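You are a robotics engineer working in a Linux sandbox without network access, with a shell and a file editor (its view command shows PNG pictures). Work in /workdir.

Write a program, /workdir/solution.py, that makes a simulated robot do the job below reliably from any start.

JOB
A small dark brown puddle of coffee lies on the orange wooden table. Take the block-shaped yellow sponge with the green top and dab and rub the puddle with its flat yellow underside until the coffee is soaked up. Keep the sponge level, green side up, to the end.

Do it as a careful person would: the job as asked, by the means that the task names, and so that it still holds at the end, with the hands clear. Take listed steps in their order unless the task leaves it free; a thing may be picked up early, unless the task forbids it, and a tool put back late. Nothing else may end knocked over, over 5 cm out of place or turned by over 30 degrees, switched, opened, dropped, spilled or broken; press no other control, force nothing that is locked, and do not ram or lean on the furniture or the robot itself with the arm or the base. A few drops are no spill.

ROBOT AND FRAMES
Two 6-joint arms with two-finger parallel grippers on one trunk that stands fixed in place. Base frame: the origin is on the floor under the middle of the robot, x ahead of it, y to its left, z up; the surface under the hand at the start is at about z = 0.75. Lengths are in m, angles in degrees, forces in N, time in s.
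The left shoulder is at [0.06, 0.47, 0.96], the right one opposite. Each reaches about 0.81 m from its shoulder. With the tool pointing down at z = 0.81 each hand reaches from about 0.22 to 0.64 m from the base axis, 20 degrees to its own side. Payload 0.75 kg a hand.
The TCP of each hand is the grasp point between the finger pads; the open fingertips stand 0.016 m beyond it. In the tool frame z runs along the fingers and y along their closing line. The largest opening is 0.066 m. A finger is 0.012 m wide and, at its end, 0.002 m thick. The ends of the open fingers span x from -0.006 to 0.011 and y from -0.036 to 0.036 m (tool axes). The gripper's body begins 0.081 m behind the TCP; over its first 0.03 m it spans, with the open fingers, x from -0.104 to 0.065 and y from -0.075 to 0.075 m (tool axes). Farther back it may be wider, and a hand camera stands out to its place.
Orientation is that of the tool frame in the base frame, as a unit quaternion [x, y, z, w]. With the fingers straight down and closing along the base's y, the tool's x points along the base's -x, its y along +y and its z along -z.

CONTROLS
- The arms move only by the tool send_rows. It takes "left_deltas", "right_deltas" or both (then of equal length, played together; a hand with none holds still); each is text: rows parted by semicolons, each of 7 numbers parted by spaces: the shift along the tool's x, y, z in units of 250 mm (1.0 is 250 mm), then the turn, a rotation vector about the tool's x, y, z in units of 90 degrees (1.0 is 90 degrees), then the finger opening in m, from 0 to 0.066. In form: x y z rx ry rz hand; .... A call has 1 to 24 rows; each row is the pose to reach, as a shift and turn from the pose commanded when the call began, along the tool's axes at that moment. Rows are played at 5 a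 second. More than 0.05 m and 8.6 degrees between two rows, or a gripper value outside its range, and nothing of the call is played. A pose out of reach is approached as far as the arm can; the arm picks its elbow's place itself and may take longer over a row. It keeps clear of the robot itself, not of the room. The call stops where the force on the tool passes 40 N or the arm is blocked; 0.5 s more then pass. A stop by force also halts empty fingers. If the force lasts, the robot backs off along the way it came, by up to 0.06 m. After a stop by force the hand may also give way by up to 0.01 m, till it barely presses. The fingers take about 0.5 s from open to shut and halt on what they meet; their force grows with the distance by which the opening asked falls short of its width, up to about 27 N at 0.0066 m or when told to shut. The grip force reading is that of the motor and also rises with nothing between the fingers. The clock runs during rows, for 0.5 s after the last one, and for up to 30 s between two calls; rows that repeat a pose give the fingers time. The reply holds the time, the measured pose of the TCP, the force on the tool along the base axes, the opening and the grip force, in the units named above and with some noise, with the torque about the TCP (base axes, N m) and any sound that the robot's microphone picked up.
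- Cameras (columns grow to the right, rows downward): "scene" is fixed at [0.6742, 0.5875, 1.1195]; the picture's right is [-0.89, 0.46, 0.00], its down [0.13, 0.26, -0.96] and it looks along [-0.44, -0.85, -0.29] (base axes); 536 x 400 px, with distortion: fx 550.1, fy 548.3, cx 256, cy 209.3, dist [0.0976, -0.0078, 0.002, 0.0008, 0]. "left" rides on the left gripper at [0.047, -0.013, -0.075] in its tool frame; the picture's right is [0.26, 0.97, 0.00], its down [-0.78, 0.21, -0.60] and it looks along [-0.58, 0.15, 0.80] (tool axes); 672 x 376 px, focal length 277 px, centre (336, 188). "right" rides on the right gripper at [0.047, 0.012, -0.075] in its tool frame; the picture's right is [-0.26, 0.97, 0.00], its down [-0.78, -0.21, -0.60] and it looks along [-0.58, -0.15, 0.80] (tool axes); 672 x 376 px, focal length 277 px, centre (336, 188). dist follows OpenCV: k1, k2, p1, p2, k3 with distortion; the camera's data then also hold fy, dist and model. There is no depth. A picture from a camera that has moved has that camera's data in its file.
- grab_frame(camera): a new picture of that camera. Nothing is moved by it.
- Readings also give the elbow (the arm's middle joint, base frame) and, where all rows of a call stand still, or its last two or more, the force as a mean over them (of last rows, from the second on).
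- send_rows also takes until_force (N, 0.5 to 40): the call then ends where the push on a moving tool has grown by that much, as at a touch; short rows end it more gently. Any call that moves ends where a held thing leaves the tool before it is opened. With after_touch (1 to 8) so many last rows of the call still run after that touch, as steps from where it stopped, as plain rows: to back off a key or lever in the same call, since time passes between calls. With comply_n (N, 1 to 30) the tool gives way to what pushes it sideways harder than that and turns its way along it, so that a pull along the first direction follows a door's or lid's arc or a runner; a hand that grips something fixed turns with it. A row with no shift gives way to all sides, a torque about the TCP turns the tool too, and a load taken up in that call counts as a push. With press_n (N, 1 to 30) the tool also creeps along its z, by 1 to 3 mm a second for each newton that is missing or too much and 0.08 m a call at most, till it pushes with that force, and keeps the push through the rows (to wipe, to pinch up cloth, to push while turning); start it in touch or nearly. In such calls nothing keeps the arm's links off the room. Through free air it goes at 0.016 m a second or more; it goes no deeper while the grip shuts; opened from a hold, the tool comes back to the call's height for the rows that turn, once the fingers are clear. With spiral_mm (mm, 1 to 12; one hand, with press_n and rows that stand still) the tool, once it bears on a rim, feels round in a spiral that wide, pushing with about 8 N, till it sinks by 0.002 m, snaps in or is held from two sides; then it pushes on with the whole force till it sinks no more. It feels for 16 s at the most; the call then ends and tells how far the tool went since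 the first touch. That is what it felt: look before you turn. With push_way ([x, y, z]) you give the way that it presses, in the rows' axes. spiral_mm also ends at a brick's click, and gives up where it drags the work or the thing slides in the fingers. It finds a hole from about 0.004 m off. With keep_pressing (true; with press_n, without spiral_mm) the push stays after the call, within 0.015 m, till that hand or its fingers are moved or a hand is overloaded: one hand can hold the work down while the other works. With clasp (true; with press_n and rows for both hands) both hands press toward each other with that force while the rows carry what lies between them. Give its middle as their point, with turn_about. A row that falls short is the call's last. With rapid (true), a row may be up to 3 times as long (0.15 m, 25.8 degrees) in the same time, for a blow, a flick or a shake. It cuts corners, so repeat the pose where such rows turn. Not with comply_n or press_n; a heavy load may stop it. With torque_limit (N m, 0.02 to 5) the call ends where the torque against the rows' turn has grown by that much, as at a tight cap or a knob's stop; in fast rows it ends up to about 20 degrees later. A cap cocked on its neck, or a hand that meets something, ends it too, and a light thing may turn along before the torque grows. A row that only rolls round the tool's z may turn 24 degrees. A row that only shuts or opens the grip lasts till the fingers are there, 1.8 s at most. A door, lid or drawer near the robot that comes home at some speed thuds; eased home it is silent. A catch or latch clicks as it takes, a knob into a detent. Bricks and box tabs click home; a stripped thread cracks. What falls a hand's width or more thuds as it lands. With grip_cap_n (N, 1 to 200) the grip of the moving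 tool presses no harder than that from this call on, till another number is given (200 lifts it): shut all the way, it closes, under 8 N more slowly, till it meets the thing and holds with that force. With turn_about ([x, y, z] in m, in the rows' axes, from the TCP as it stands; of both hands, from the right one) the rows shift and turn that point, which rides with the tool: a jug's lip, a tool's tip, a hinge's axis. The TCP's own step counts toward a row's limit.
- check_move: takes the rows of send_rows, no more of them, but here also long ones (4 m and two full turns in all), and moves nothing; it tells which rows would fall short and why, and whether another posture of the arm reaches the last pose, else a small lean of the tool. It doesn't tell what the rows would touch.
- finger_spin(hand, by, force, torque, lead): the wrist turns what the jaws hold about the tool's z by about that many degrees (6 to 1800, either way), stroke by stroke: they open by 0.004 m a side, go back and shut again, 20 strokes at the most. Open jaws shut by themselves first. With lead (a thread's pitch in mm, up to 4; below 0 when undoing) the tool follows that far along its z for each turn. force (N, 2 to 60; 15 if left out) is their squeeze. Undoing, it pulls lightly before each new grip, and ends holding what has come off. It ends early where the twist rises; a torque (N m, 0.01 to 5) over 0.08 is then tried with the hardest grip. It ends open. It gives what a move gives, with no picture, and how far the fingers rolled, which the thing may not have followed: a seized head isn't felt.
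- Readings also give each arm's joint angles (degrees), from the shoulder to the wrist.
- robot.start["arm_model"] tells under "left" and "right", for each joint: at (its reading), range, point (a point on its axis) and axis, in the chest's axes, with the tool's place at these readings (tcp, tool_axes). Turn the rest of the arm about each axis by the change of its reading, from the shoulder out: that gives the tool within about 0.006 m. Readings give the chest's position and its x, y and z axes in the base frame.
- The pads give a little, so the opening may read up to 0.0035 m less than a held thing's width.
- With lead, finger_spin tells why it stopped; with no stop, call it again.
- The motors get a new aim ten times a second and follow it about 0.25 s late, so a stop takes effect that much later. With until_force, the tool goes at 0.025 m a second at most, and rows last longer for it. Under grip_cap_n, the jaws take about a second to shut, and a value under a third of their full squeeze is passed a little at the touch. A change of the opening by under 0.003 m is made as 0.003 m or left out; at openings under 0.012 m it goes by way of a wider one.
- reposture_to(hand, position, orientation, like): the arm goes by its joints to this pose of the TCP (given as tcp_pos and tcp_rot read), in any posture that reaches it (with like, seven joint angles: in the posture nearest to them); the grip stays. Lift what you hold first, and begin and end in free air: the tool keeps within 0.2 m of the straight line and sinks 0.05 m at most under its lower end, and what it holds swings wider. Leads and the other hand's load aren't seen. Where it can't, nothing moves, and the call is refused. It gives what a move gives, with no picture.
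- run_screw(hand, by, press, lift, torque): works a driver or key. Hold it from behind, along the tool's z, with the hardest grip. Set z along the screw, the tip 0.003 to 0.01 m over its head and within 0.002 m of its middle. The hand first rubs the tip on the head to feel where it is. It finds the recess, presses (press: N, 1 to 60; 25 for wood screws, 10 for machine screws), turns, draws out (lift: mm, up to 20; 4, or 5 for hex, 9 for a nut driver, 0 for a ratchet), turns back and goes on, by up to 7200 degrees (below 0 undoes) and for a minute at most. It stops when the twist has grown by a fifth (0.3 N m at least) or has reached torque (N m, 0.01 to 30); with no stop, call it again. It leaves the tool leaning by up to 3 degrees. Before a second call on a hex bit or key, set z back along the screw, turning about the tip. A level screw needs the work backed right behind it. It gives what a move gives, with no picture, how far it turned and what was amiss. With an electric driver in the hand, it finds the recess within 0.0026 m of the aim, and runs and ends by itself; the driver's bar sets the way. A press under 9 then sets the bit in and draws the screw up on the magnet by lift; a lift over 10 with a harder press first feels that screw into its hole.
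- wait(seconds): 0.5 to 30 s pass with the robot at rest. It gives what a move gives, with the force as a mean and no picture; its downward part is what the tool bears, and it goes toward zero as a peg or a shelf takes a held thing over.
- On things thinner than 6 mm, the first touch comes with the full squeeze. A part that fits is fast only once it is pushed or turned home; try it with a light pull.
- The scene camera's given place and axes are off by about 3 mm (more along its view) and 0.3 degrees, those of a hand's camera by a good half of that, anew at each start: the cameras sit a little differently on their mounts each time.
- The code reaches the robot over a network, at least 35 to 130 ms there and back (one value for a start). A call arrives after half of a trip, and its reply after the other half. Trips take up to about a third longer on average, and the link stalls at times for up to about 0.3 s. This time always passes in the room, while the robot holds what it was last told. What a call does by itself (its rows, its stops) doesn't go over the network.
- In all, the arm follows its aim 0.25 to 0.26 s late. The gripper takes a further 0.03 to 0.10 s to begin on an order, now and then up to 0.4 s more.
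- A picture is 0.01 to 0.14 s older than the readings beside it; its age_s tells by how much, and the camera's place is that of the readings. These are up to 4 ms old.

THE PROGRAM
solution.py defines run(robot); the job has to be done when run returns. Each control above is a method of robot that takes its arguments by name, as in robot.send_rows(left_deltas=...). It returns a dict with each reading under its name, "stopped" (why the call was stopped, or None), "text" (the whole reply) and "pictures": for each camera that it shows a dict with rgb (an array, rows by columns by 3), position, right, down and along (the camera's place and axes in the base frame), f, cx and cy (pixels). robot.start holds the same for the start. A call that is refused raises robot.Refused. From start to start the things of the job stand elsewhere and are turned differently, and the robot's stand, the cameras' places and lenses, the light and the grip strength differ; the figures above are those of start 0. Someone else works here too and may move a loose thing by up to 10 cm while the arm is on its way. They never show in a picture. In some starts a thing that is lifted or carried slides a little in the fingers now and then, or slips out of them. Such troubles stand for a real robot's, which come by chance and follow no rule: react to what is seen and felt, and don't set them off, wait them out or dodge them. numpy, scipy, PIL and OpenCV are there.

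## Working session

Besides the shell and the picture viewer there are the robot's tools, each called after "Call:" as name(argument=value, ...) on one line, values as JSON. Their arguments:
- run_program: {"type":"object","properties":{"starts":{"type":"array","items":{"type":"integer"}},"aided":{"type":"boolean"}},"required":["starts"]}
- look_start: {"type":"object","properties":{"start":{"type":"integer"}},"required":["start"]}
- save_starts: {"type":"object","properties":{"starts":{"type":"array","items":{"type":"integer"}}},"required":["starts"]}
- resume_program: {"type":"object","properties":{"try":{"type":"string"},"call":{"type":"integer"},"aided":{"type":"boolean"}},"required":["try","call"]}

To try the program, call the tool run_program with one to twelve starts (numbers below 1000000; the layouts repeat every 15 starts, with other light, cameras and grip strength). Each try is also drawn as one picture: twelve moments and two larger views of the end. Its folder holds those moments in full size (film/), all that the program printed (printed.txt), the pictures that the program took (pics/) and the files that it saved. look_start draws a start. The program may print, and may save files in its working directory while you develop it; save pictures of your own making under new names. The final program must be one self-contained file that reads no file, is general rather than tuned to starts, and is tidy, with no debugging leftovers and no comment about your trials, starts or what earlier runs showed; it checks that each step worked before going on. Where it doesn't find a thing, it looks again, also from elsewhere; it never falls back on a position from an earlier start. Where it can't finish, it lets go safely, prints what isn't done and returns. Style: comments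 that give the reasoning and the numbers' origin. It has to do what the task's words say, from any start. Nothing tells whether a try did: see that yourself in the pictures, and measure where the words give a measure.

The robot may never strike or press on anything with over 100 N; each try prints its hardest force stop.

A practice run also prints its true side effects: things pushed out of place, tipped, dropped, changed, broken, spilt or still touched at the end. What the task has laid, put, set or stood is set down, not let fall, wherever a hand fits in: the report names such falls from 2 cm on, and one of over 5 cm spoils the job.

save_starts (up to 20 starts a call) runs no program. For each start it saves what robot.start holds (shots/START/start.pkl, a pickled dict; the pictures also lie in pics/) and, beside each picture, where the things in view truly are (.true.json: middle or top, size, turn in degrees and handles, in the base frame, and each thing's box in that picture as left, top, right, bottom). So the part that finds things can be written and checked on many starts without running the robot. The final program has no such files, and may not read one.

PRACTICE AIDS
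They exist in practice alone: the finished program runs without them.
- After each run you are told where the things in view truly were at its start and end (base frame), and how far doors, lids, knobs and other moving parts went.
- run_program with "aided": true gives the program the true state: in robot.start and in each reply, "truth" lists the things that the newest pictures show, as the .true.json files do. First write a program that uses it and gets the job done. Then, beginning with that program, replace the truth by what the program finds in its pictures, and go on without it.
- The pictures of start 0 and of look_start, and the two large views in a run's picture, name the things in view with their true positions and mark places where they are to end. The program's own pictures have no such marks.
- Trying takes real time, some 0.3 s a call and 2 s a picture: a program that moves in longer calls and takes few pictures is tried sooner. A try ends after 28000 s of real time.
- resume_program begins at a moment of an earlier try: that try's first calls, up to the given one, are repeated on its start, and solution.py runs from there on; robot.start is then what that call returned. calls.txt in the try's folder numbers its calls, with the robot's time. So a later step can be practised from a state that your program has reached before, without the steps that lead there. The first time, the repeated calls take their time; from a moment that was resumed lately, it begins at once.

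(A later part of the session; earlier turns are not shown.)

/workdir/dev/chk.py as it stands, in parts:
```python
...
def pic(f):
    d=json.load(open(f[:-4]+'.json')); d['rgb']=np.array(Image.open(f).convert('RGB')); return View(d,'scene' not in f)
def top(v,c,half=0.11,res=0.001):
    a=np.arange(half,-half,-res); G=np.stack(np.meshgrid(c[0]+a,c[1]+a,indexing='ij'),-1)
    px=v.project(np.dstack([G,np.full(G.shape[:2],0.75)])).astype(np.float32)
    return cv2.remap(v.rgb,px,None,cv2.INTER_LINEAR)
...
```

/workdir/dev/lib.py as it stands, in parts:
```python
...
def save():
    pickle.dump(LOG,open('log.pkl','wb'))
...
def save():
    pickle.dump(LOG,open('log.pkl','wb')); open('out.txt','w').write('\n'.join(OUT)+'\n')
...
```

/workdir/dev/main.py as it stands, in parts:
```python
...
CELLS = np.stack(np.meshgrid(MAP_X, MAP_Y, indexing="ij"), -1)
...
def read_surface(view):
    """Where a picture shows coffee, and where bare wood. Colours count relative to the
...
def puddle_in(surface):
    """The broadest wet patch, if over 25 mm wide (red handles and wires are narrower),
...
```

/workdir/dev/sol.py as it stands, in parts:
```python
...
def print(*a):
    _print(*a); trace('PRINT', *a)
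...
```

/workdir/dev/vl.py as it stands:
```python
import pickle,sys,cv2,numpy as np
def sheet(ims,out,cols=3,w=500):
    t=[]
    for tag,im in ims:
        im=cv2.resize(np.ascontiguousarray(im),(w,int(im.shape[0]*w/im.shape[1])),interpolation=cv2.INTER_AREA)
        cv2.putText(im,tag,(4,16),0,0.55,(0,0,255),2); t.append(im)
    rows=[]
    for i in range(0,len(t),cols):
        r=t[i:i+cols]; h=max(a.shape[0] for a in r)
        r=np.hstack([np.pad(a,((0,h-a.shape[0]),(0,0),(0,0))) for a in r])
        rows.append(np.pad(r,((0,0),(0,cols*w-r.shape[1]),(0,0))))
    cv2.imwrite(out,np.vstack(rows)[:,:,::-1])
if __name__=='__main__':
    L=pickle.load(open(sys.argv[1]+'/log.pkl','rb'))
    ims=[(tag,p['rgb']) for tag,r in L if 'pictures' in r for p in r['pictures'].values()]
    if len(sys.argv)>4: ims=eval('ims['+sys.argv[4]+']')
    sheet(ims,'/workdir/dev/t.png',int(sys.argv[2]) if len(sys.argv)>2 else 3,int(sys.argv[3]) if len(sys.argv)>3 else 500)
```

Call:
run_program(starts=[100,101,102,103,104,105,106,107,108,109,110,111])

```text
start 100: the program ran to its end; ended at 194 s after 143 calls; force stops 0; side effects: none; picture: runs/028_start100/film.png
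truly, at the start (base frame, m): sponge middle [0.334, -0.107, 0.766]; cleaning dish middle [0.39, -0.38, 0.763], turned 180.0 degrees
truly, at the end (base frame, m): sponge middle [0.354, -0.051, 0.766]; cleaning dish middle [0.39, -0.38, 0.763], turned 180.0 degrees
truly, parts that move: third head strap link turns from -60 (shut) to 60 (open) degrees: -0 at the start, -0 to -0 on the way, -0 at the end; fourth head strap link turns from -60 (shut) to 60 (open) degrees: -0 at the start, -0 to -0 on the way, -0 at the end; second head strap link turns from -60 (shut) to 60 (open) degrees: -0 at the start, -0 to -0 on the way, -0 at the end; front right bare motor turns from 0 (shut) to 360 (open) degrees: -0 at the start, -0 to -0 on the way, -0 at the end; first head strap link turns from -60 (shut) to 60 (open) degrees: -0 at the start, -0 to -0 on the way, -0 at the end; fifth head strap link turns from -60 (shut) to 60 (open) degrees: -0 at the start, -0 to -0 on the way, -0 at the end; sixth head strap link turns from -60 (shut) to 60 (open) degrees: -0 at the start, -0 to -0 on the way, -0 at the end; front left bare motor turns from 0 (shut) to 360 (open) degrees: 0 at the start, 0 to 0 on the way, 0 at the end
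The coffee is soaked up; the sponge lies level and the hands are clear.

start 101: the program ran to its end; ended at 195 s after 152 calls; force stops 0; side effects: none; picture: runs/028_start101/film.png
truly, at the start (base frame, m): sponge middle [0.374, -0.104, 0.766]; cleaning dish middle [0.34, -0.38, 0.763], turned -180.0 degrees; front right bare motor middle [0.612, -0.134, 0.771], turned to -0.0 degrees (shut 0.0, open 360.0); front left bare motor middle [0.663, -0.292, 0.771], turned to 0.0 degrees (shut 0.0, open 360.0); pliers middle [0.372, -0.53, 0.758], turned -100.0 degrees; bare quadcopter middle [0.716, -0.188, 0.78], turned -162.0 degrees; toothbrush middle [0.28, -0.53, 0.758], turned -85.0 degrees; third head strap link middle [0.67, 0.061, 0.762], turned to -0.0 degrees (shut -60.0, open 60.0); rear right bare motor middle [0.754, -0.087, 0.771], turned to -0.0 degrees (shut 0.0, open 360.0); anticlockwise spare propeller middle [0.7, -0.526, 0.758], turned -90.0 degrees; rear left bare motor middle [0.806, -0.246, 0.771], turned to 0.0 degrees (shut 0.0, open 360.0); fourth head strap link middle [0.691, 0.087, 0.762], turned to -0.0 degrees (shut -60.0, open 60.0); second head strap link middle [0.683, 0.032, 0.762], turned to -0.0 degrees (shut -60.0, open 60.0)
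truly, at the end (base frame, m): sponge middle [0.306, -0.07, 0.766]; cleaning dish middle [0.34, -0.38, 0.763], turned -180.0 degrees; toothbrush middle [0.28, -0.53, 0.758], turned -85.0 degrees; pliers middle [0.372, -0.53, 0.758], turned -100.0 degrees; front right bare motor middle [0.612, -0.134, 0.771], turned to -0.0 degrees (shut 0.0, open 360.0); front left bare motor middle [0.663, -0.292, 0.771], turned to 0.0 degrees (shut 0.0, open 360.0)
truly, parts that move: front right bare motor turns from 0 (shut) to 360 (open) degrees: -0 at the start, -0 to -0 on the way, -0 at the end; front left bare motor turns from 0 (shut) to 360 (open) degrees: 0 at the start, 0 to 0 on the way, 0 at the end; third head strap link turns from -60 (shut) to 60 (open) degrees: -0 at the start, -0 to -0 on the way, -0 at the end; rear right bare motor turns from 0 (shut) to 360 (open) degrees: -0 at the start, -0 to -0 on the way, -0 at the end; rear left bare motor turns from 0 (shut) to 360 (open) degrees: 0 at the start, 0 to 0 on the way, 0 at the end; fourth head strap link turns from -60 (shut) to 60 (open) degrees: -0 at the start, -0 to -0 on the way, -0 at the end; second head strap link turns from -60 (shut) to 60 (open) degrees: -0 at the start, -0 to -0 on the way, -0 at the end; first head strap link turns from -60 (shut) to 60 (open) degrees: -0 at the start, -0 to -0 on the way, -0 at the end
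The coffee is soaked up; the sponge lies level and the hands are clear.

start 102: the program ran to its end; ended at 179 s after 136 calls; force stops 0; side effects: none; picture: runs/028_start102/film.png
truly, at the start (base frame, m): sponge middle [0.32, -0.197, 0.766]; cleaning dish middle [0.39, -0.38, 0.763], turned 180.0 degrees; pliers middle [0.422, -0.53, 0.758], turned -100.0 degrees; toothbrush middle [0.33, -0.53, 0.758], turned -85.0 degrees; front left bare motor middle [0.713, -0.292, 0.771], turned to 0.0 degrees (shut 0.0, open 360.0); bare quadcopter middle [0.765, -0.188, 0.78], turned -162.0 degrees
truly, at the end (base frame, m): sponge middle [0.381, -0.045, 0.766]; cleaning dish middle [0.39, -0.38, 0.763], turned 180.0 degrees; toothbrush middle [0.33, -0.53, 0.758], turned -85.0 degrees; pliers middle [0.422, -0.53, 0.758], turned -100.0 degrees
truly, parts that move: front left bare motor turns from 0 (shut) to 360 (open) degrees: 0 at the start, 0 to 0 on the way, 0 at the end; third head strap link turns from -60 (shut) to 60 (open) degrees: -0 at the start, -0 to -0 on the way, -0 at the end; fourth head strap link turns from -60 (shut) to 60 (open) degrees: -0 at the start, -0 to -0 on the way, -0 at the end; second head strap link turns from -60 (shut) to 60 (open) degrees: -0 at the start, -0 to -0 on the way, -0 at the end; front right bare motor turns from 0 (shut) to 360 (open) degrees: -0 at the start, -0 to -0 on the way, -0 at the end; first head strap link turns from -60 (shut) to 60 (open) degrees: -0 at the start, -0 to -0 on the way, -0 at the end; fifth head strap link turns from -60 (shut) to 60 (open) degrees: -0 at the start, -0 to -0 on the way, -0 at the end; sixth head strap link turns from -60 (shut) to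 60 (open) degrees: -0 at the start, -0 to -0 on the way, -0 at the end
The coffee is soaked up; the sponge lies level and the hands are clear.

start 103: the program ran to its end; ended at 141 s after 109 calls; force stops 0; side effects: none; picture: runs/028_start103/film.png
truly, at the start (base frame, m): sponge middle [0.401, -0.058, 0.766]; cleaning dish middle [0.34, -0.33, 0.763], turned -180.0 degrees; front right bare motor middle [0.612, -0.084, 0.771], turned to -0.0 degrees (shut 0.0, open 360.0); front left bare motor middle [0.663, -0.242, 0.771], turned to 0.0 degrees (shut 0.0, open 360.0)
truly, at the end (base frame, m): sponge middle [0.41, -0.02, 0.766]; cleaning dish middle [0.34, -0.33, 0.763], turned -180.0 degrees; toothbrush middle [0.28, -0.48, 0.758], turned -85.0 degrees; front left bare motor middle [0.663, -0.242, 0.771], turned to 0.0 degrees (shut 0.0, open 360.0); front right bare motor middle [0.612, -0.084, 0.771], turned to -0.0 degrees (shut 0.0, open 360.0)
truly, parts that move: front right bare motor turns from 0 (shut) to 360 (open) degrees: -0 at the start, -0 to -0 on the way, -0 at the end; front left bare motor turns from 0 (shut) to 360 (open) degrees: 0 at the start, 0 to 0 on the way, 0 at the end; third head strap link turns from -60 (shut) to 60 (open) degrees: -0 at the start, -0 to -0 on the way, -0 at the end; fourth head strap link turns from -60 (shut) to 60 (open) degrees: -0 at the start, -0 to -0 on the way, -0 at the end; second head strap link turns from -60 (shut) to 60 (open) degrees: -0 at the start, -0 to -0 on the way, -0 at the end; fifth head strap link turns from -60 (shut) to 60 (open) degrees: -0 at the start, -0 to -0 on the way, -0 at the end; first head strap link turns from -60 (shut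) to 60 (open) degrees: -0 at the start, -0 to -0 on the way, -0 at the end; sixth head strap link turns from -60 (shut) to 60 (open) degrees: -0 at the start, -0 to -0 on the way, -0 at the end
The coffee is soaked up; the sponge lies level and the hands are clear.

start 104: the program ran to its end; ended at 177 s after 142 calls; force stops 0; side effects: none; picture: runs/028_start104/film.png
truly, at the start (base frame, m): sponge middle [0.401, -0.095, 0.766]; cleaning dish middle [0.34, -0.33, 0.763], turned -180.0 degrees; front right bare motor middle [0.612, -0.084, 0.771], turned to -0.0 degrees (shut 0.0, open 360.0); front left bare motor middle [0.663, -0.242, 0.771], turned to 0.0 degrees (shut 0.0, open 360.0); bare quadcopter middle [0.716, -0.138, 0.78], turned -162.0 degrees; pliers middle [0.372, -0.48, 0.758], turned -100.0 degrees; second head strap link middle [0.683, 0.082, 0.762], turned to -0.0 degrees (shut -60.0, open 60.0); rear right bare motor middle [0.754, -0.037, 0.771], turned to -0.0 degrees (shut 0.0, open 360.0); third head strap link middle [0.67, 0.111, 0.762], turned to -0.0 degrees (shut -60.0, open 60.0); first head strap link middle [0.709, 0.066, 0.762], turned to -0.0 degrees (shut -60.0, open 60.0); spiral cable wrap middle [0.708, 0.098, 0.756], turned 112.0 degrees
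truly, at the end (base frame, m): sponge middle [0.352, -0.043, 0.766]; cleaning dish middle [0.34, -0.33, 0.763], turned -180.0 degrees; toothbrush middle [0.28, -0.48, 0.758], turned -85.0 degrees; front left bare motor middle [0.663, -0.242, 0.771], turned to 0.0 degrees (shut 0.0, open 360.0); front right bare motor middle [0.612, -0.084, 0.771], turned to -0.0 degrees (shut 0.0, open 360.0)
truly, parts that move: front right bare motor turns from 0 (shut) to 360 (open) degrees: -0 at the start, -0 to -0 on the way, -0 at the end; front left bare motor turns from 0 (shut) to 360 (open) degrees: 0 at the start, 0 to 0 on the way, 0 at the end; second head strap link turns from -60 (shut) to 60 (open) degrees: -0 at the start, -0 to -0 on the way, -0 at the end; rear right bare motor turns from 0 (shut) to 360 (open) degrees: -0 at the start, -0 to -0 on the way, -0 at the end; third head strap link turns from -60 (shut) to 60 (open) degrees: -0 at the start, -0 to -0 on the way, -0 at the end; first head strap link turns from -60 (shut) to 60 (open) degrees: -0 at the start, -0 to -0 on the way, -0 at the end; fourth head strap link turns from -60 (shut) to 60 (open) degrees: -0 at the start, -0 to -0 on the way, -0 at the end; fifth head strap link turns from -60 (shut) to 60 (open) degrees: -0 at the start, -0 to -0 on the way, -0 at the end
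The coffee is soaked up; the sponge lies level and the hands are clear.

start 105: the program ran to its end; ended at 205 s after 147 calls; force stops 0; side effects: none; picture: runs/028_start105/film.png
truly, at the start (base frame, m): sponge middle [0.526, -0.132, 0.766]; thirty-five millimetre spacer post middle [0.406, -0.903, 0.983], turned -175.0 degrees; lid middle [0.49, -0.7, 0.893], turned 150.0 degrees; thirty-five millimetre spacer post middle [0.4, -0.923, 0.983], turned 177.0 degrees; beaker middle [0.38, -0.7, 0.785], turned 180.0 degrees; top right small parts cabinet drawer middle [0.404, -0.955, 0.998], slid to 0.0 (shut 0.0, open 0.125); alcohol bottle middle [0.49, -0.7, 0.824], turned 150.0 degrees; second right small parts cabinet drawer middle [0.404, -0.955, 0.925], slid to 0.0 (shut 0.0, open 0.125); third right small parts cabinet drawer middle [0.404, -0.955, 0.852], slid to 0.0 (shut 0.0, open 0.125); second third small parts cabinet drawer middle [0.501, -0.955, 0.925], slid to 0.0 (shut 0.0, open 0.125); third third small parts cabinet drawer middle [0.501, -0.955, 0.852], slid to 0.0 (shut 0.0, open 0.125); bottom right small parts cabinet drawer middle [0.404, -0.955, 0.779], slid to 0.0 (shut 0.0, open 0.125); toothbrush middle [0.33, -0.48, 0.758], turned -85.0 degrees; bottom third small parts cabinet drawer middle [0.501, -0.955, 0.779], slid to 0.0 (shut 0.0, open 0.125); pliers middle [0.422, -0.48, 0.758], turned -100.0 degrees; second second small parts cabinet drawer middle [0.598, -0.955, 0.925], slid to 0.0 (shut 0.0, open 0.125)
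truly, at the end (base frame, m): sponge middle [0.402, -0.032, 0.766]; cleaning dish middle [0.39, -0.33, 0.763], turned 180.0 degrees; toothbrush middle [0.33, -0.48, 0.758], turned -85.0 degrees; pliers middle [0.422, -0.48, 0.758], turned -100.0 degrees
truly, parts that move: top right small parts cabinet drawer slides from 0 (shut) to 125 (open) mm: 0 at the start, 0 to 0 on the way, 0 at the end; second right small parts cabinet drawer slides from 0 (shut) to 125 (open) mm: 0 at the start, 0 to 0 on the way, 0 at the end; third right small parts cabinet drawer slides from 0 (shut) to 125 (open) mm: 0 at the start, 0 to 0 on the way, 0 at the end; second third small parts cabinet drawer slides from 0 (shut) to 125 (open) mm: 0 at the start, 0 to 0 on the way, 0 at the end; third third small parts cabinet drawer slides from 0 (shut) to 125 (open) mm: 0 at the start, 0 to 0 on the way, 0 at the end; bottom right small parts cabinet drawer slides from 0 (shut) to 125 (open) mm: 0 at the start, 0 to 0 on the way, 0 at the end; bottom third small parts cabinet drawer slides from 0 (shut) to 125 (open) mm: 0 at the start, 0 to 0 on the way, 0 at the end; second second small parts cabinet drawer slides from 0 (shut) to 125 (open) mm: 0 at the start, 0 to 0 on the way, 0 at the end
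The coffee is soaked up; the sponge lies level and the hands are clear.

start 106: the program ran to its end; ended at 165 s after 132 calls; force stops 0; side effects: none; picture: runs/028_start106/film.png
truly, at the start (base frame, m): sponge middle [0.439, -0.136, 0.766]; cleaning dish middle [0.34, -0.33, 0.763], turned 180.0 degrees; front left bare motor middle [0.663, -0.242, 0.771], turned to 0.0 degrees (shut 0.0, open 360.0); pliers middle [0.372, -0.48, 0.758], turned -100.0 degrees; front right bare motor middle [0.612, -0.084, 0.771], turned to -0.0 degrees (shut 0.0, open 360.0); toothbrush middle [0.28, -0.48, 0.758], turned -85.0 degrees; bare quadcopter middle [0.716, -0.138, 0.78], turned -162.0 degrees; anticlockwise spare propeller middle [0.7, -0.476, 0.758], turned -90.0 degrees; rear left bare motor middle [0.806, -0.196, 0.771], turned to 0.0 degrees (shut 0.0, open 360.0); propeller tray middle [0.7, -0.53, 0.765], turned 180.0 degrees; rear right bare motor middle [0.754, -0.038, 0.771], turned to -0.0 degrees (shut 0.0, open 360.0); lid middle [0.44, -0.7, 0.893], turned 150.0 degrees
truly, at the end (base frame, m): sponge middle [0.393, -0.037, 0.766]; cleaning dish middle [0.34, -0.33, 0.763], turned 180.0 degrees; toothbrush middle [0.28, -0.48, 0.758], turned -85.0 degrees; pliers middle [0.372, -0.48, 0.758], turned -100.0 degrees; front right bare motor middle [0.612, -0.084, 0.771], turned to -0.0 degrees (shut 0.0, open 360.0); front left bare motor middle [0.663, -0.242, 0.771], turned to 0.0 degrees (shut 0.0, open 360.0)
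truly, parts that move: front left bare motor turns from 0 (shut) to 360 (open) degrees: 0 at the start, 0 to 0 on the way, 0 at the end; front right bare motor turns from 0 (shut) to 360 (open) degrees: -0 at the start, -0 to -0 on the way, -0 at the end; rear left bare motor turns from 0 (shut) to 360 (open) degrees: 0 at the start, 0 to 0 on the way, 0 at the end; rear right bare motor turns from 0 (shut) to 360 (open) degrees: -0 at the start, -0 to -0 on the way, -0 at the end; third head strap link turns from -60 (shut) to 60 (open) degrees: -0 at the start, -0 to -0 on the way, -0 at the end; fourth head strap link turns from -60 (shut) to 60 (open) degrees: -0 at the start, -0 to -0 on the way, -0 at the end; second head strap link turns from -60 (shut) to 60 (open) degrees: -0 at the start, -0 to -0 on the way, -0 at the end; first head strap link turns from -60 (shut) to 60 (open) degrees: -0 at the start, -0 to -0 on the way, -0 at the end
The coffee is soaked up; the sponge lies level and the hands are clear.

start 107: the program ran to its end; ended at 182 s after 149 calls; force stops 0; side effects: none; picture: runs/028_start107/film.png
truly, at the start (base frame, m): sponge middle [0.394, -0.216, 0.766]; cleaning dish middle [0.34, -0.38, 0.763], turned 180.0 degrees; third head strap link middle [0.67, 0.06, 0.762], turned to -0.0 degrees (shut -60.0, open 60.0); fourth head strap link middle [0.691, 0.086, 0.762], turned to -0.0 degrees (shut -60.0, open 60.0); second head strap link middle [0.683, 0.031, 0.762], turned to -0.0 degrees (shut -60.0, open 60.0); spiral cable wrap middle [0.708, 0.048, 0.756], turned 112.0 degrees; front right bare motor middle [0.612, -0.134, 0.771], turned to -0.0 degrees (shut 0.0, open 360.0); first head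 strap link middle [0.709, 0.016, 0.762], turned to -0.0 degrees (shut -60.0, open 60.0); fifth head strap link middle [0.726, 0.093, 0.762], turned to -0.0 degrees (shut -60.0, open 60.0); sixth head strap link middle [0.758, 0.088, 0.762], turned to -0.0 degrees (shut -60.0, open 60.0); pliers middle [0.372, -0.53, 0.758], turned -100.0 degrees; toothbrush middle [0.28, -0.53, 0.758], turned -85.0 degrees; seventh head strap link middle [0.788, 0.098, 0.761], turned to -0.0 degrees (shut -60.0, open 60.0); rear right bare motor middle [0.754, -0.088, 0.771], turned to -0.0 degrees (shut 0.0, open 360.0); front left bare motor middle [0.663, -0.292, 0.771], turned to 0.0 degrees (shut 0.0, open 360.0)
truly, at the end (base frame, m): sponge middle [0.325, -0.077, 0.766]; cleaning dish middle [0.34, -0.38, 0.763], turned 180.0 degrees; front right bare motor middle [0.612, -0.134, 0.771], turned to -0.0 degrees (shut 0.0, open 360.0); front left bare motor middle [0.663, -0.292, 0.771], turned to 0.0 degrees (shut 0.0, open 360.0)
truly, parts that move: third head strap link turns from -60 (shut) to 60 (open) degrees: -0 at the start, -0 to -0 on the way, -0 at the end; fourth head strap link turns from -60 (shut) to 60 (open) degrees: -0 at the start, -0 to -0 on the way, -0 at the end; second head strap link turns from -60 (shut) to 60 (open) degrees: -0 at the start, -0 to -0 on the way, -0 at the end; front right bare motor turns from 0 (shut) to 360 (open) degrees: -0 at the start, -0 to -0 on the way, -0 at the end; first head strap link turns from -60 (shut) to 60 (open) degrees: -0 at the start, -0 to -0 on the way, -0 at the end; fifth head strap link turns from -60 (shut) to 60 (open) degrees: -0 at the start, -0 to -0 on the way, -0 at the end; sixth head strap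 link turns from -60 (shut) to 60 (open) degrees: -0 at the start, -0 to -0 on the way, -0 at the end; seventh head strap link turns from -60 (shut) to 60 (open) degrees: -0 at the start, -0 to -0 on the way, -0 at the end
The coffee is soaked up; the sponge lies level and the hands are clear.

start 108: the program ran to its end; ended at 192 s after 148 calls; force stops 0; side effects: none; picture: runs/028_start108/film.png
truly, at the start (base frame, m): sponge middle [0.425, -0.207, 0.766]; cleaning dish middle [0.34, -0.33, 0.763], turned 180.0 degrees; pliers middle [0.372, -0.48, 0.758], turned -100.0 degrees; toothbrush middle [0.28, -0.48, 0.758], turned -85.0 degrees; front left bare motor middle [0.663, -0.242, 0.771], turned to 0.0 degrees (shut 0.0, open 360.0); front right bare motor middle [0.612, -0.084, 0.771], turned to -0.0 degrees (shut 0.0, open 360.0); lid middle [0.44, -0.7, 0.893], turned 150.0 degrees; lock nut middle [0.65, -0.518, 0.757], turned 180.0 degrees; bare quadcopter middle [0.716, -0.138, 0.78], turned -162.0 degrees
truly, at the end (base frame, m): sponge middle [0.346, -0.068, 0.766]; cleaning dish middle [0.34, -0.33, 0.763], turned 180.0 degrees; toothbrush middle [0.28, -0.48, 0.758], turned -85.0 degrees; pliers middle [0.372, -0.48, 0.758], turned -100.0 degrees; front left bare motor middle [0.663, -0.242, 0.771], turned to 0.0 degrees (shut 0.0, open 360.0)
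truly, parts that move: front left bare motor turns from 0 (shut) to 360 (open) degrees: 0 at the start, 0 to 0 on the way, 0 at the end; front right bare motor turns from 0 (shut) to 360 (open) degrees: -0 at the start, -0 to -0 on the way, -0 at the end; third head strap link turns from -60 (shut) to 60 (open) degrees: -0 at the start, -0 to -0 on the way, -0 at the end; fourth head strap link turns from -60 (shut) to 60 (open) degrees: -0 at the start, -0 to -0 on the way, -0 at the end; second head strap link turns from -60 (shut) to 60 (open) degrees: -0 at the start, -0 to -0 on the way, -0 at the end; first head strap link turns from -60 (shut) to 60 (open) degrees: -0 at the start, -0 to -0 on the way, -0 at the end; fifth head strap link turns from -60 (shut) to 60 (open) degrees: -0 at the start, -0 to -0 on the way, -0 at the end; sixth head strap link turns from -60 (shut) to 60 (open) degrees: -0 at the start, -0 to -0 on the way, -0 at the end
The coffee is soaked up; the sponge lies level and the hands are clear.

start 109: the program ran to its end; ended at 164 s after 132 calls; force stops 0; side effects: none; picture: runs/028_start109/film.png
truly, at the start (base frame, m): sponge middle [0.388, -0.082, 0.766]; cleaning dish middle [0.34, -0.33, 0.763], turned -180.0 degrees; front right bare motor middle [0.612, -0.084, 0.771], turned to -0.0 degrees (shut 0.0, open 360.0); front left bare motor middle [0.663, -0.242, 0.771], turned to 0.0 degrees (shut 0.0, open 360.0); third head strap link middle [0.67, 0.111, 0.762], turned to -0.0 degrees (shut -60.0, open 60.0); pliers middle [0.372, -0.48, 0.758], turned -100.0 degrees
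truly, at the end (base frame, m): sponge middle [0.368, -0.049, 0.766]; cleaning dish middle [0.34, -0.33, 0.763], turned -180.0 degrees; toothbrush middle [0.28, -0.48, 0.758], turned -85.0 degrees; front left bare motor middle [0.663, -0.242, 0.771], turned to 0.0 degrees (shut 0.0, open 360.0); front right bare motor middle [0.612, -0.084, 0.771], turned to -0.0 degrees (shut 0.0, open 360.0)
truly, parts that move: front right bare motor turns from 0 (shut) to 360 (open) degrees: -0 at the start, -0 to -0 on the way, -0 at the end; front left bare motor turns from 0 (shut) to 360 (open) degrees: 0 at the start, 0 to 0 on the way, 0 at the end; third head strap link turns from -60 (shut) to 60 (open) degrees: -0 at the start, -0 to -0 on the way, -0 at the end; fourth head strap link turns from -60 (shut) to 60 (open) degrees: -0 at the start, -0 to -0 on the way, -0 at the end; second head strap link turns from -60 (shut) to 60 (open) degrees: -0 at the start, -0 to -0 on the way, -0 at the end; fifth head strap link turns from -60 (shut) to 60 (open) degrees: -0 at the start, -0 to -0 on the way, -0 at the end; first head strap link turns from -60 (shut) to 60 (open) degrees: -0 at the start, -0 to -0 on the way, -0 at the end; sixth head strap link turns from -60 (shut) to 60 (open) degrees: -0 at the start, -0 to -0 on the way, -0 at the end
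The coffee is soaked up; the sponge lies level and the hands are clear.

start 110: the program ran to its end; ended at 172 s after 136 calls; force stops 0; side effects: none; picture: runs/028_start110/film.png
truly, at the start (base frame, m): sponge middle [0.323, -0.173, 0.766]; cleaning dish middle [0.39, -0.38, 0.763], turned 180.0 degrees; front right bare motor middle [0.662, -0.134, 0.771], turned to -0.0 degrees (shut 0.0, open 360.0); toothbrush middle [0.33, -0.53, 0.758], turned -85.0 degrees; pliers middle [0.422, -0.53, 0.758], turned -100.0 degrees; front left bare motor middle [0.713, -0.292, 0.771], turned to 0.0 degrees (shut 0.0, open 360.0)
truly, at the end (base frame, m): sponge middle [0.357, -0.055, 0.766]; cleaning dish middle [0.39, -0.38, 0.763], turned 180.0 degrees; toothbrush middle [0.33, -0.53, 0.758], turned -85.0 degrees; pliers middle [0.422, -0.53, 0.758], turned -100.0 degrees
truly, parts that move: front right bare motor turns from 0 (shut) to 360 (open) degrees: -0 at the start, -0 to -0 on the way, -0 at the end; front left bare motor turns from 0 (shut) to 360 (open) degrees: 0 at the start, 0 to 0 on the way, 0 at the end; third head strap link turns from -60 (shut) to 60 (open) degrees: -0 at the start, -0 to -0 on the way, -0 at the end; fourth head strap link turns from -60 (shut) to 60 (open) degrees: -0 at the start, -0 to -0 on the way, -0 at the end; second head strap link turns from -60 (shut) to 60 (open) degrees: -0 at the start, -0 to -0 on the way, -0 at the end; fifth head strap link turns from -60 (shut) to 60 (open) degrees: -0 at the start, -0 to -0 on the way, -0 at the end; first head strap link turns from -60 (shut) to 60 (open) degrees: -0 at the start, -0 to -0 on the way, -0 at the end; sixth head strap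 link turns from -60 (shut) to 60 (open) degrees: -0 at the start, -0 to -0 on the way, -0 at the end
The coffee is soaked up; the sponge lies level and the hands are clear.

start 111: the program ran to its end; ended at 171 s after 129 calls; force stops 0; side effects: none; picture: runs/028_start111/film.png
truly, at the start (base frame, m): sponge middle [0.526, -0.25, 0.766]; cleaning dish middle [0.39, -0.38, 0.763], turned 180.0 degrees; toothbrush middle [0.33, -0.53, 0.758], turned -85.0 degrees; pliers middle [0.422, -0.53, 0.758], turned -100.0 degrees; front right bare motor middle [0.662, -0.134, 0.771], turned to -0.0 degrees (shut 0.0, open 360.0); front left bare motor middle [0.713, -0.292, 0.771], turned to 0.0 degrees (shut 0.0, open 360.0); third head strap link middle [0.72, 0.06, 0.762], turned to -0.0 degrees (shut -60.0, open 60.0); second head strap link middle [0.733, 0.031, 0.762], turned to -0.0 degrees (shut -60.0, open 60.0); fourth head strap link middle [0.741, 0.086, 0.762], turned to -0.0 degrees (shut -60.0, open 60.0)
truly, at the end (base frame, m): sponge middle [0.369, -0.053, 0.766]; cleaning dish middle [0.39, -0.38, 0.763], turned 180.0 degrees; toothbrush middle [0.33, -0.53, 0.758], turned -85.0 degrees; pliers middle [0.422, -0.53, 0.758], turned -100.0 degrees
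truly, parts that move: front right bare motor turns from 0 (shut) to 360 (open) degrees: -0 at the start, -0 to -0 on the way, -0 at the end; front left bare motor turns from 0 (shut) to 360 (open) degrees: 0 at the start, 0 to 0 on the way, 0 at the end; third head strap link turns from -60 (shut) to 60 (open) degrees: -0 at the start, -0 to -0 on the way, -0 at the end; second head strap link turns from -60 (shut) to 60 (open) degrees: -0 at the start, -0 to -0 on the way, -0 at the end; fourth head strap link turns from -60 (shut) to 60 (open) degrees: -0 at the start, -0 to -0 on the way, -0 at the end; first head strap link turns from -60 (shut) to 60 (open) degrees: -0 at the start, -0 to -0 on the way, -0 at the end; fifth head strap link turns from -60 (shut) to 60 (open) degrees: -0 at the start, -0 to -0 on the way, -0 at the end; sixth head strap link turns from -60 (shut) to 60 (open) degrees: -0 at the start, -0 to -0 on the way, -0 at the end
The coffee is soaked up; the sponge lies level and the hands are clear.
```

```bash
cd /workdir/dev; cat chk.py; python chk.py ../runs/028_*; cat ../runs/028_*/printed.txt | sort | uniq -c; diff <(grep -v '#DEV' main.py) ../solution.py && echo same
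```

```text
"""Before/after pictures of the puddle's place, top-down, with the contrast raised."""
import sys,glob,json,sol
from sol import *
from vl import sheet
from PIL import Image
def pic(f):
    d=json.load(open(f[:-4]+'.json')); d['rgb']=np.array(Image.open(f).convert('RGB')); return View(d,'scene' not in f)
def top(v,c,half=0.11,res=0.001):
    a=np.arange(half,-half,-res); G=np.stack(np.meshgrid(c[0]+a,c[1]+a,indexing='ij'),-1)
    px=v.project(np.dstack([G,np.full(G.shape[:2],0.75)])).astype(np.float32)
    return cv2.remap(v.rgb,px,None,cv2.INTER_LINEAR)
ims=[]
for run in sys.argv[1:]:
    fs=sorted(glob.glob(run+'/pics/*.png'))
    fs=[f for f in fs if not f.split('/')[-1].startswith('000')]
    # inspections: a hand picture directly followed by a scene picture, with the camera 0.2-0.3 m up and near the puddle
    pairs=[(a,b) for a,b in zip(fs,fs[1:]) if 'left' in a and 'scene' in b and int(b.split('/')[-1][:3])==int(a.split('/')[-1][:3])+1]
    v0=pic(pairs[0][0]); p=puddle_in(read_surface(v0)); c=CELLS[p].mean(0)
    name=run.rstrip('/').split('start')[-1]
    ims.append((name,top(v0,c).astype(np.uint8)))
    for f in pairs[-1]:
        im=cv2.GaussianBlur(top(pic(f),c),(0,0),1.0); m=np.median(im[im[...,0]>60],0) if (im[...,0]>60).any() else 0
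        if 'left' in f: ims.append(('',im.astype(np.uint8)))
        ims.append(('',np.clip(128+(im-m)*4,0,255).astype(np.uint8)))
sheet(ims,'/workdir/dev/t.png',8 if len(sys.argv)>3 else 4,220 if len(sys.argv)>3 else 400)
     12 The coffee is soaked up; the sponge lies level and the hands are clear.
same
```

View /workdir/dev/t.png

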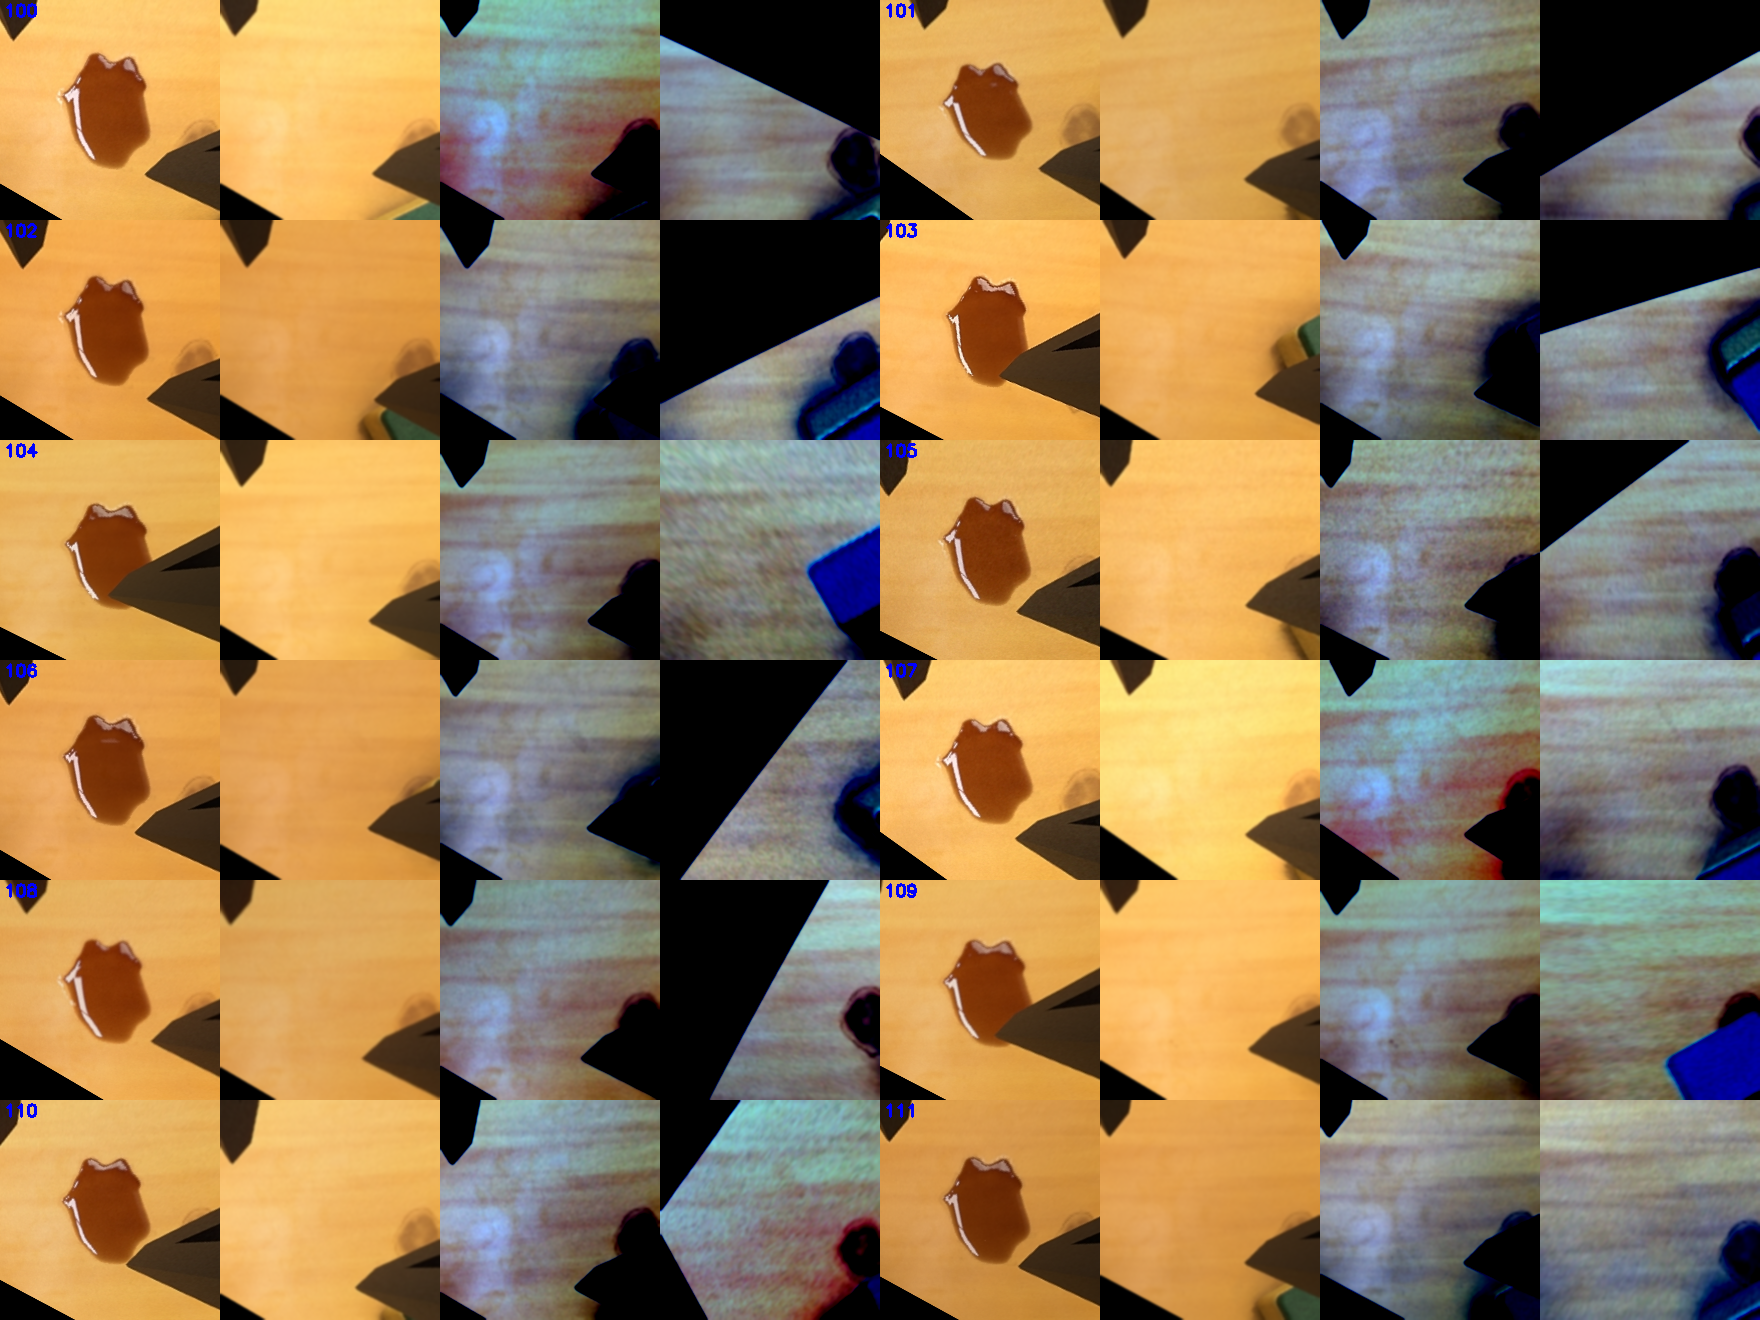

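```bash
cd /workdir/dev; ls ../runs/028_start109/film; python - <<'EOF'
import sys; sys.argv=['x']
exec(open('chk.py').read().split('ims=[]')[0])
fs=sorted(glob.glob('../runs/028_start109/pics/*.png')); fs=[f for f in fs if not f.split('/')[-1].startswith('000')]
pairs=[(a,b) for a,b in zip(fs,fs[1:]) if 'left' in a and 'scene' in b and int(b.split('/')[-1][:3])==int(a.split('/')[-1][:3])+1]
v0=pic(pairs[0][0]); c=CELLS[puddle_in(read_surface(v0))].mean(0)
print(pairs[-1],fs[-4:])
ims=[top(pic(f),c,0.07,0.00025).astype(np.uint8) for f in (pairs[0][0],pairs[-1][0],fs[-2])]
Image.fromarray(np.hstack(ims)).save('t.png')
EOF
```

```text
00_0s.png
01_7s.png
02_16s.png
03_26s.png
04_45s.png
05_56s.png
06_75s.png
07_92s.png
08_110s.png
09_126s.png
10_154s.png
11_164s.png
('../runs/028_start109/pics/150_left.png', '../runs/028_start109/pics/151_scene.png') ['../runs/028_start109/pics/151_scene.png', '../runs/028_start109/pics/153_scene.png', '../runs/028_start109/pics/154_left.png', '../runs/028_start109/pics/155_right.png']
```

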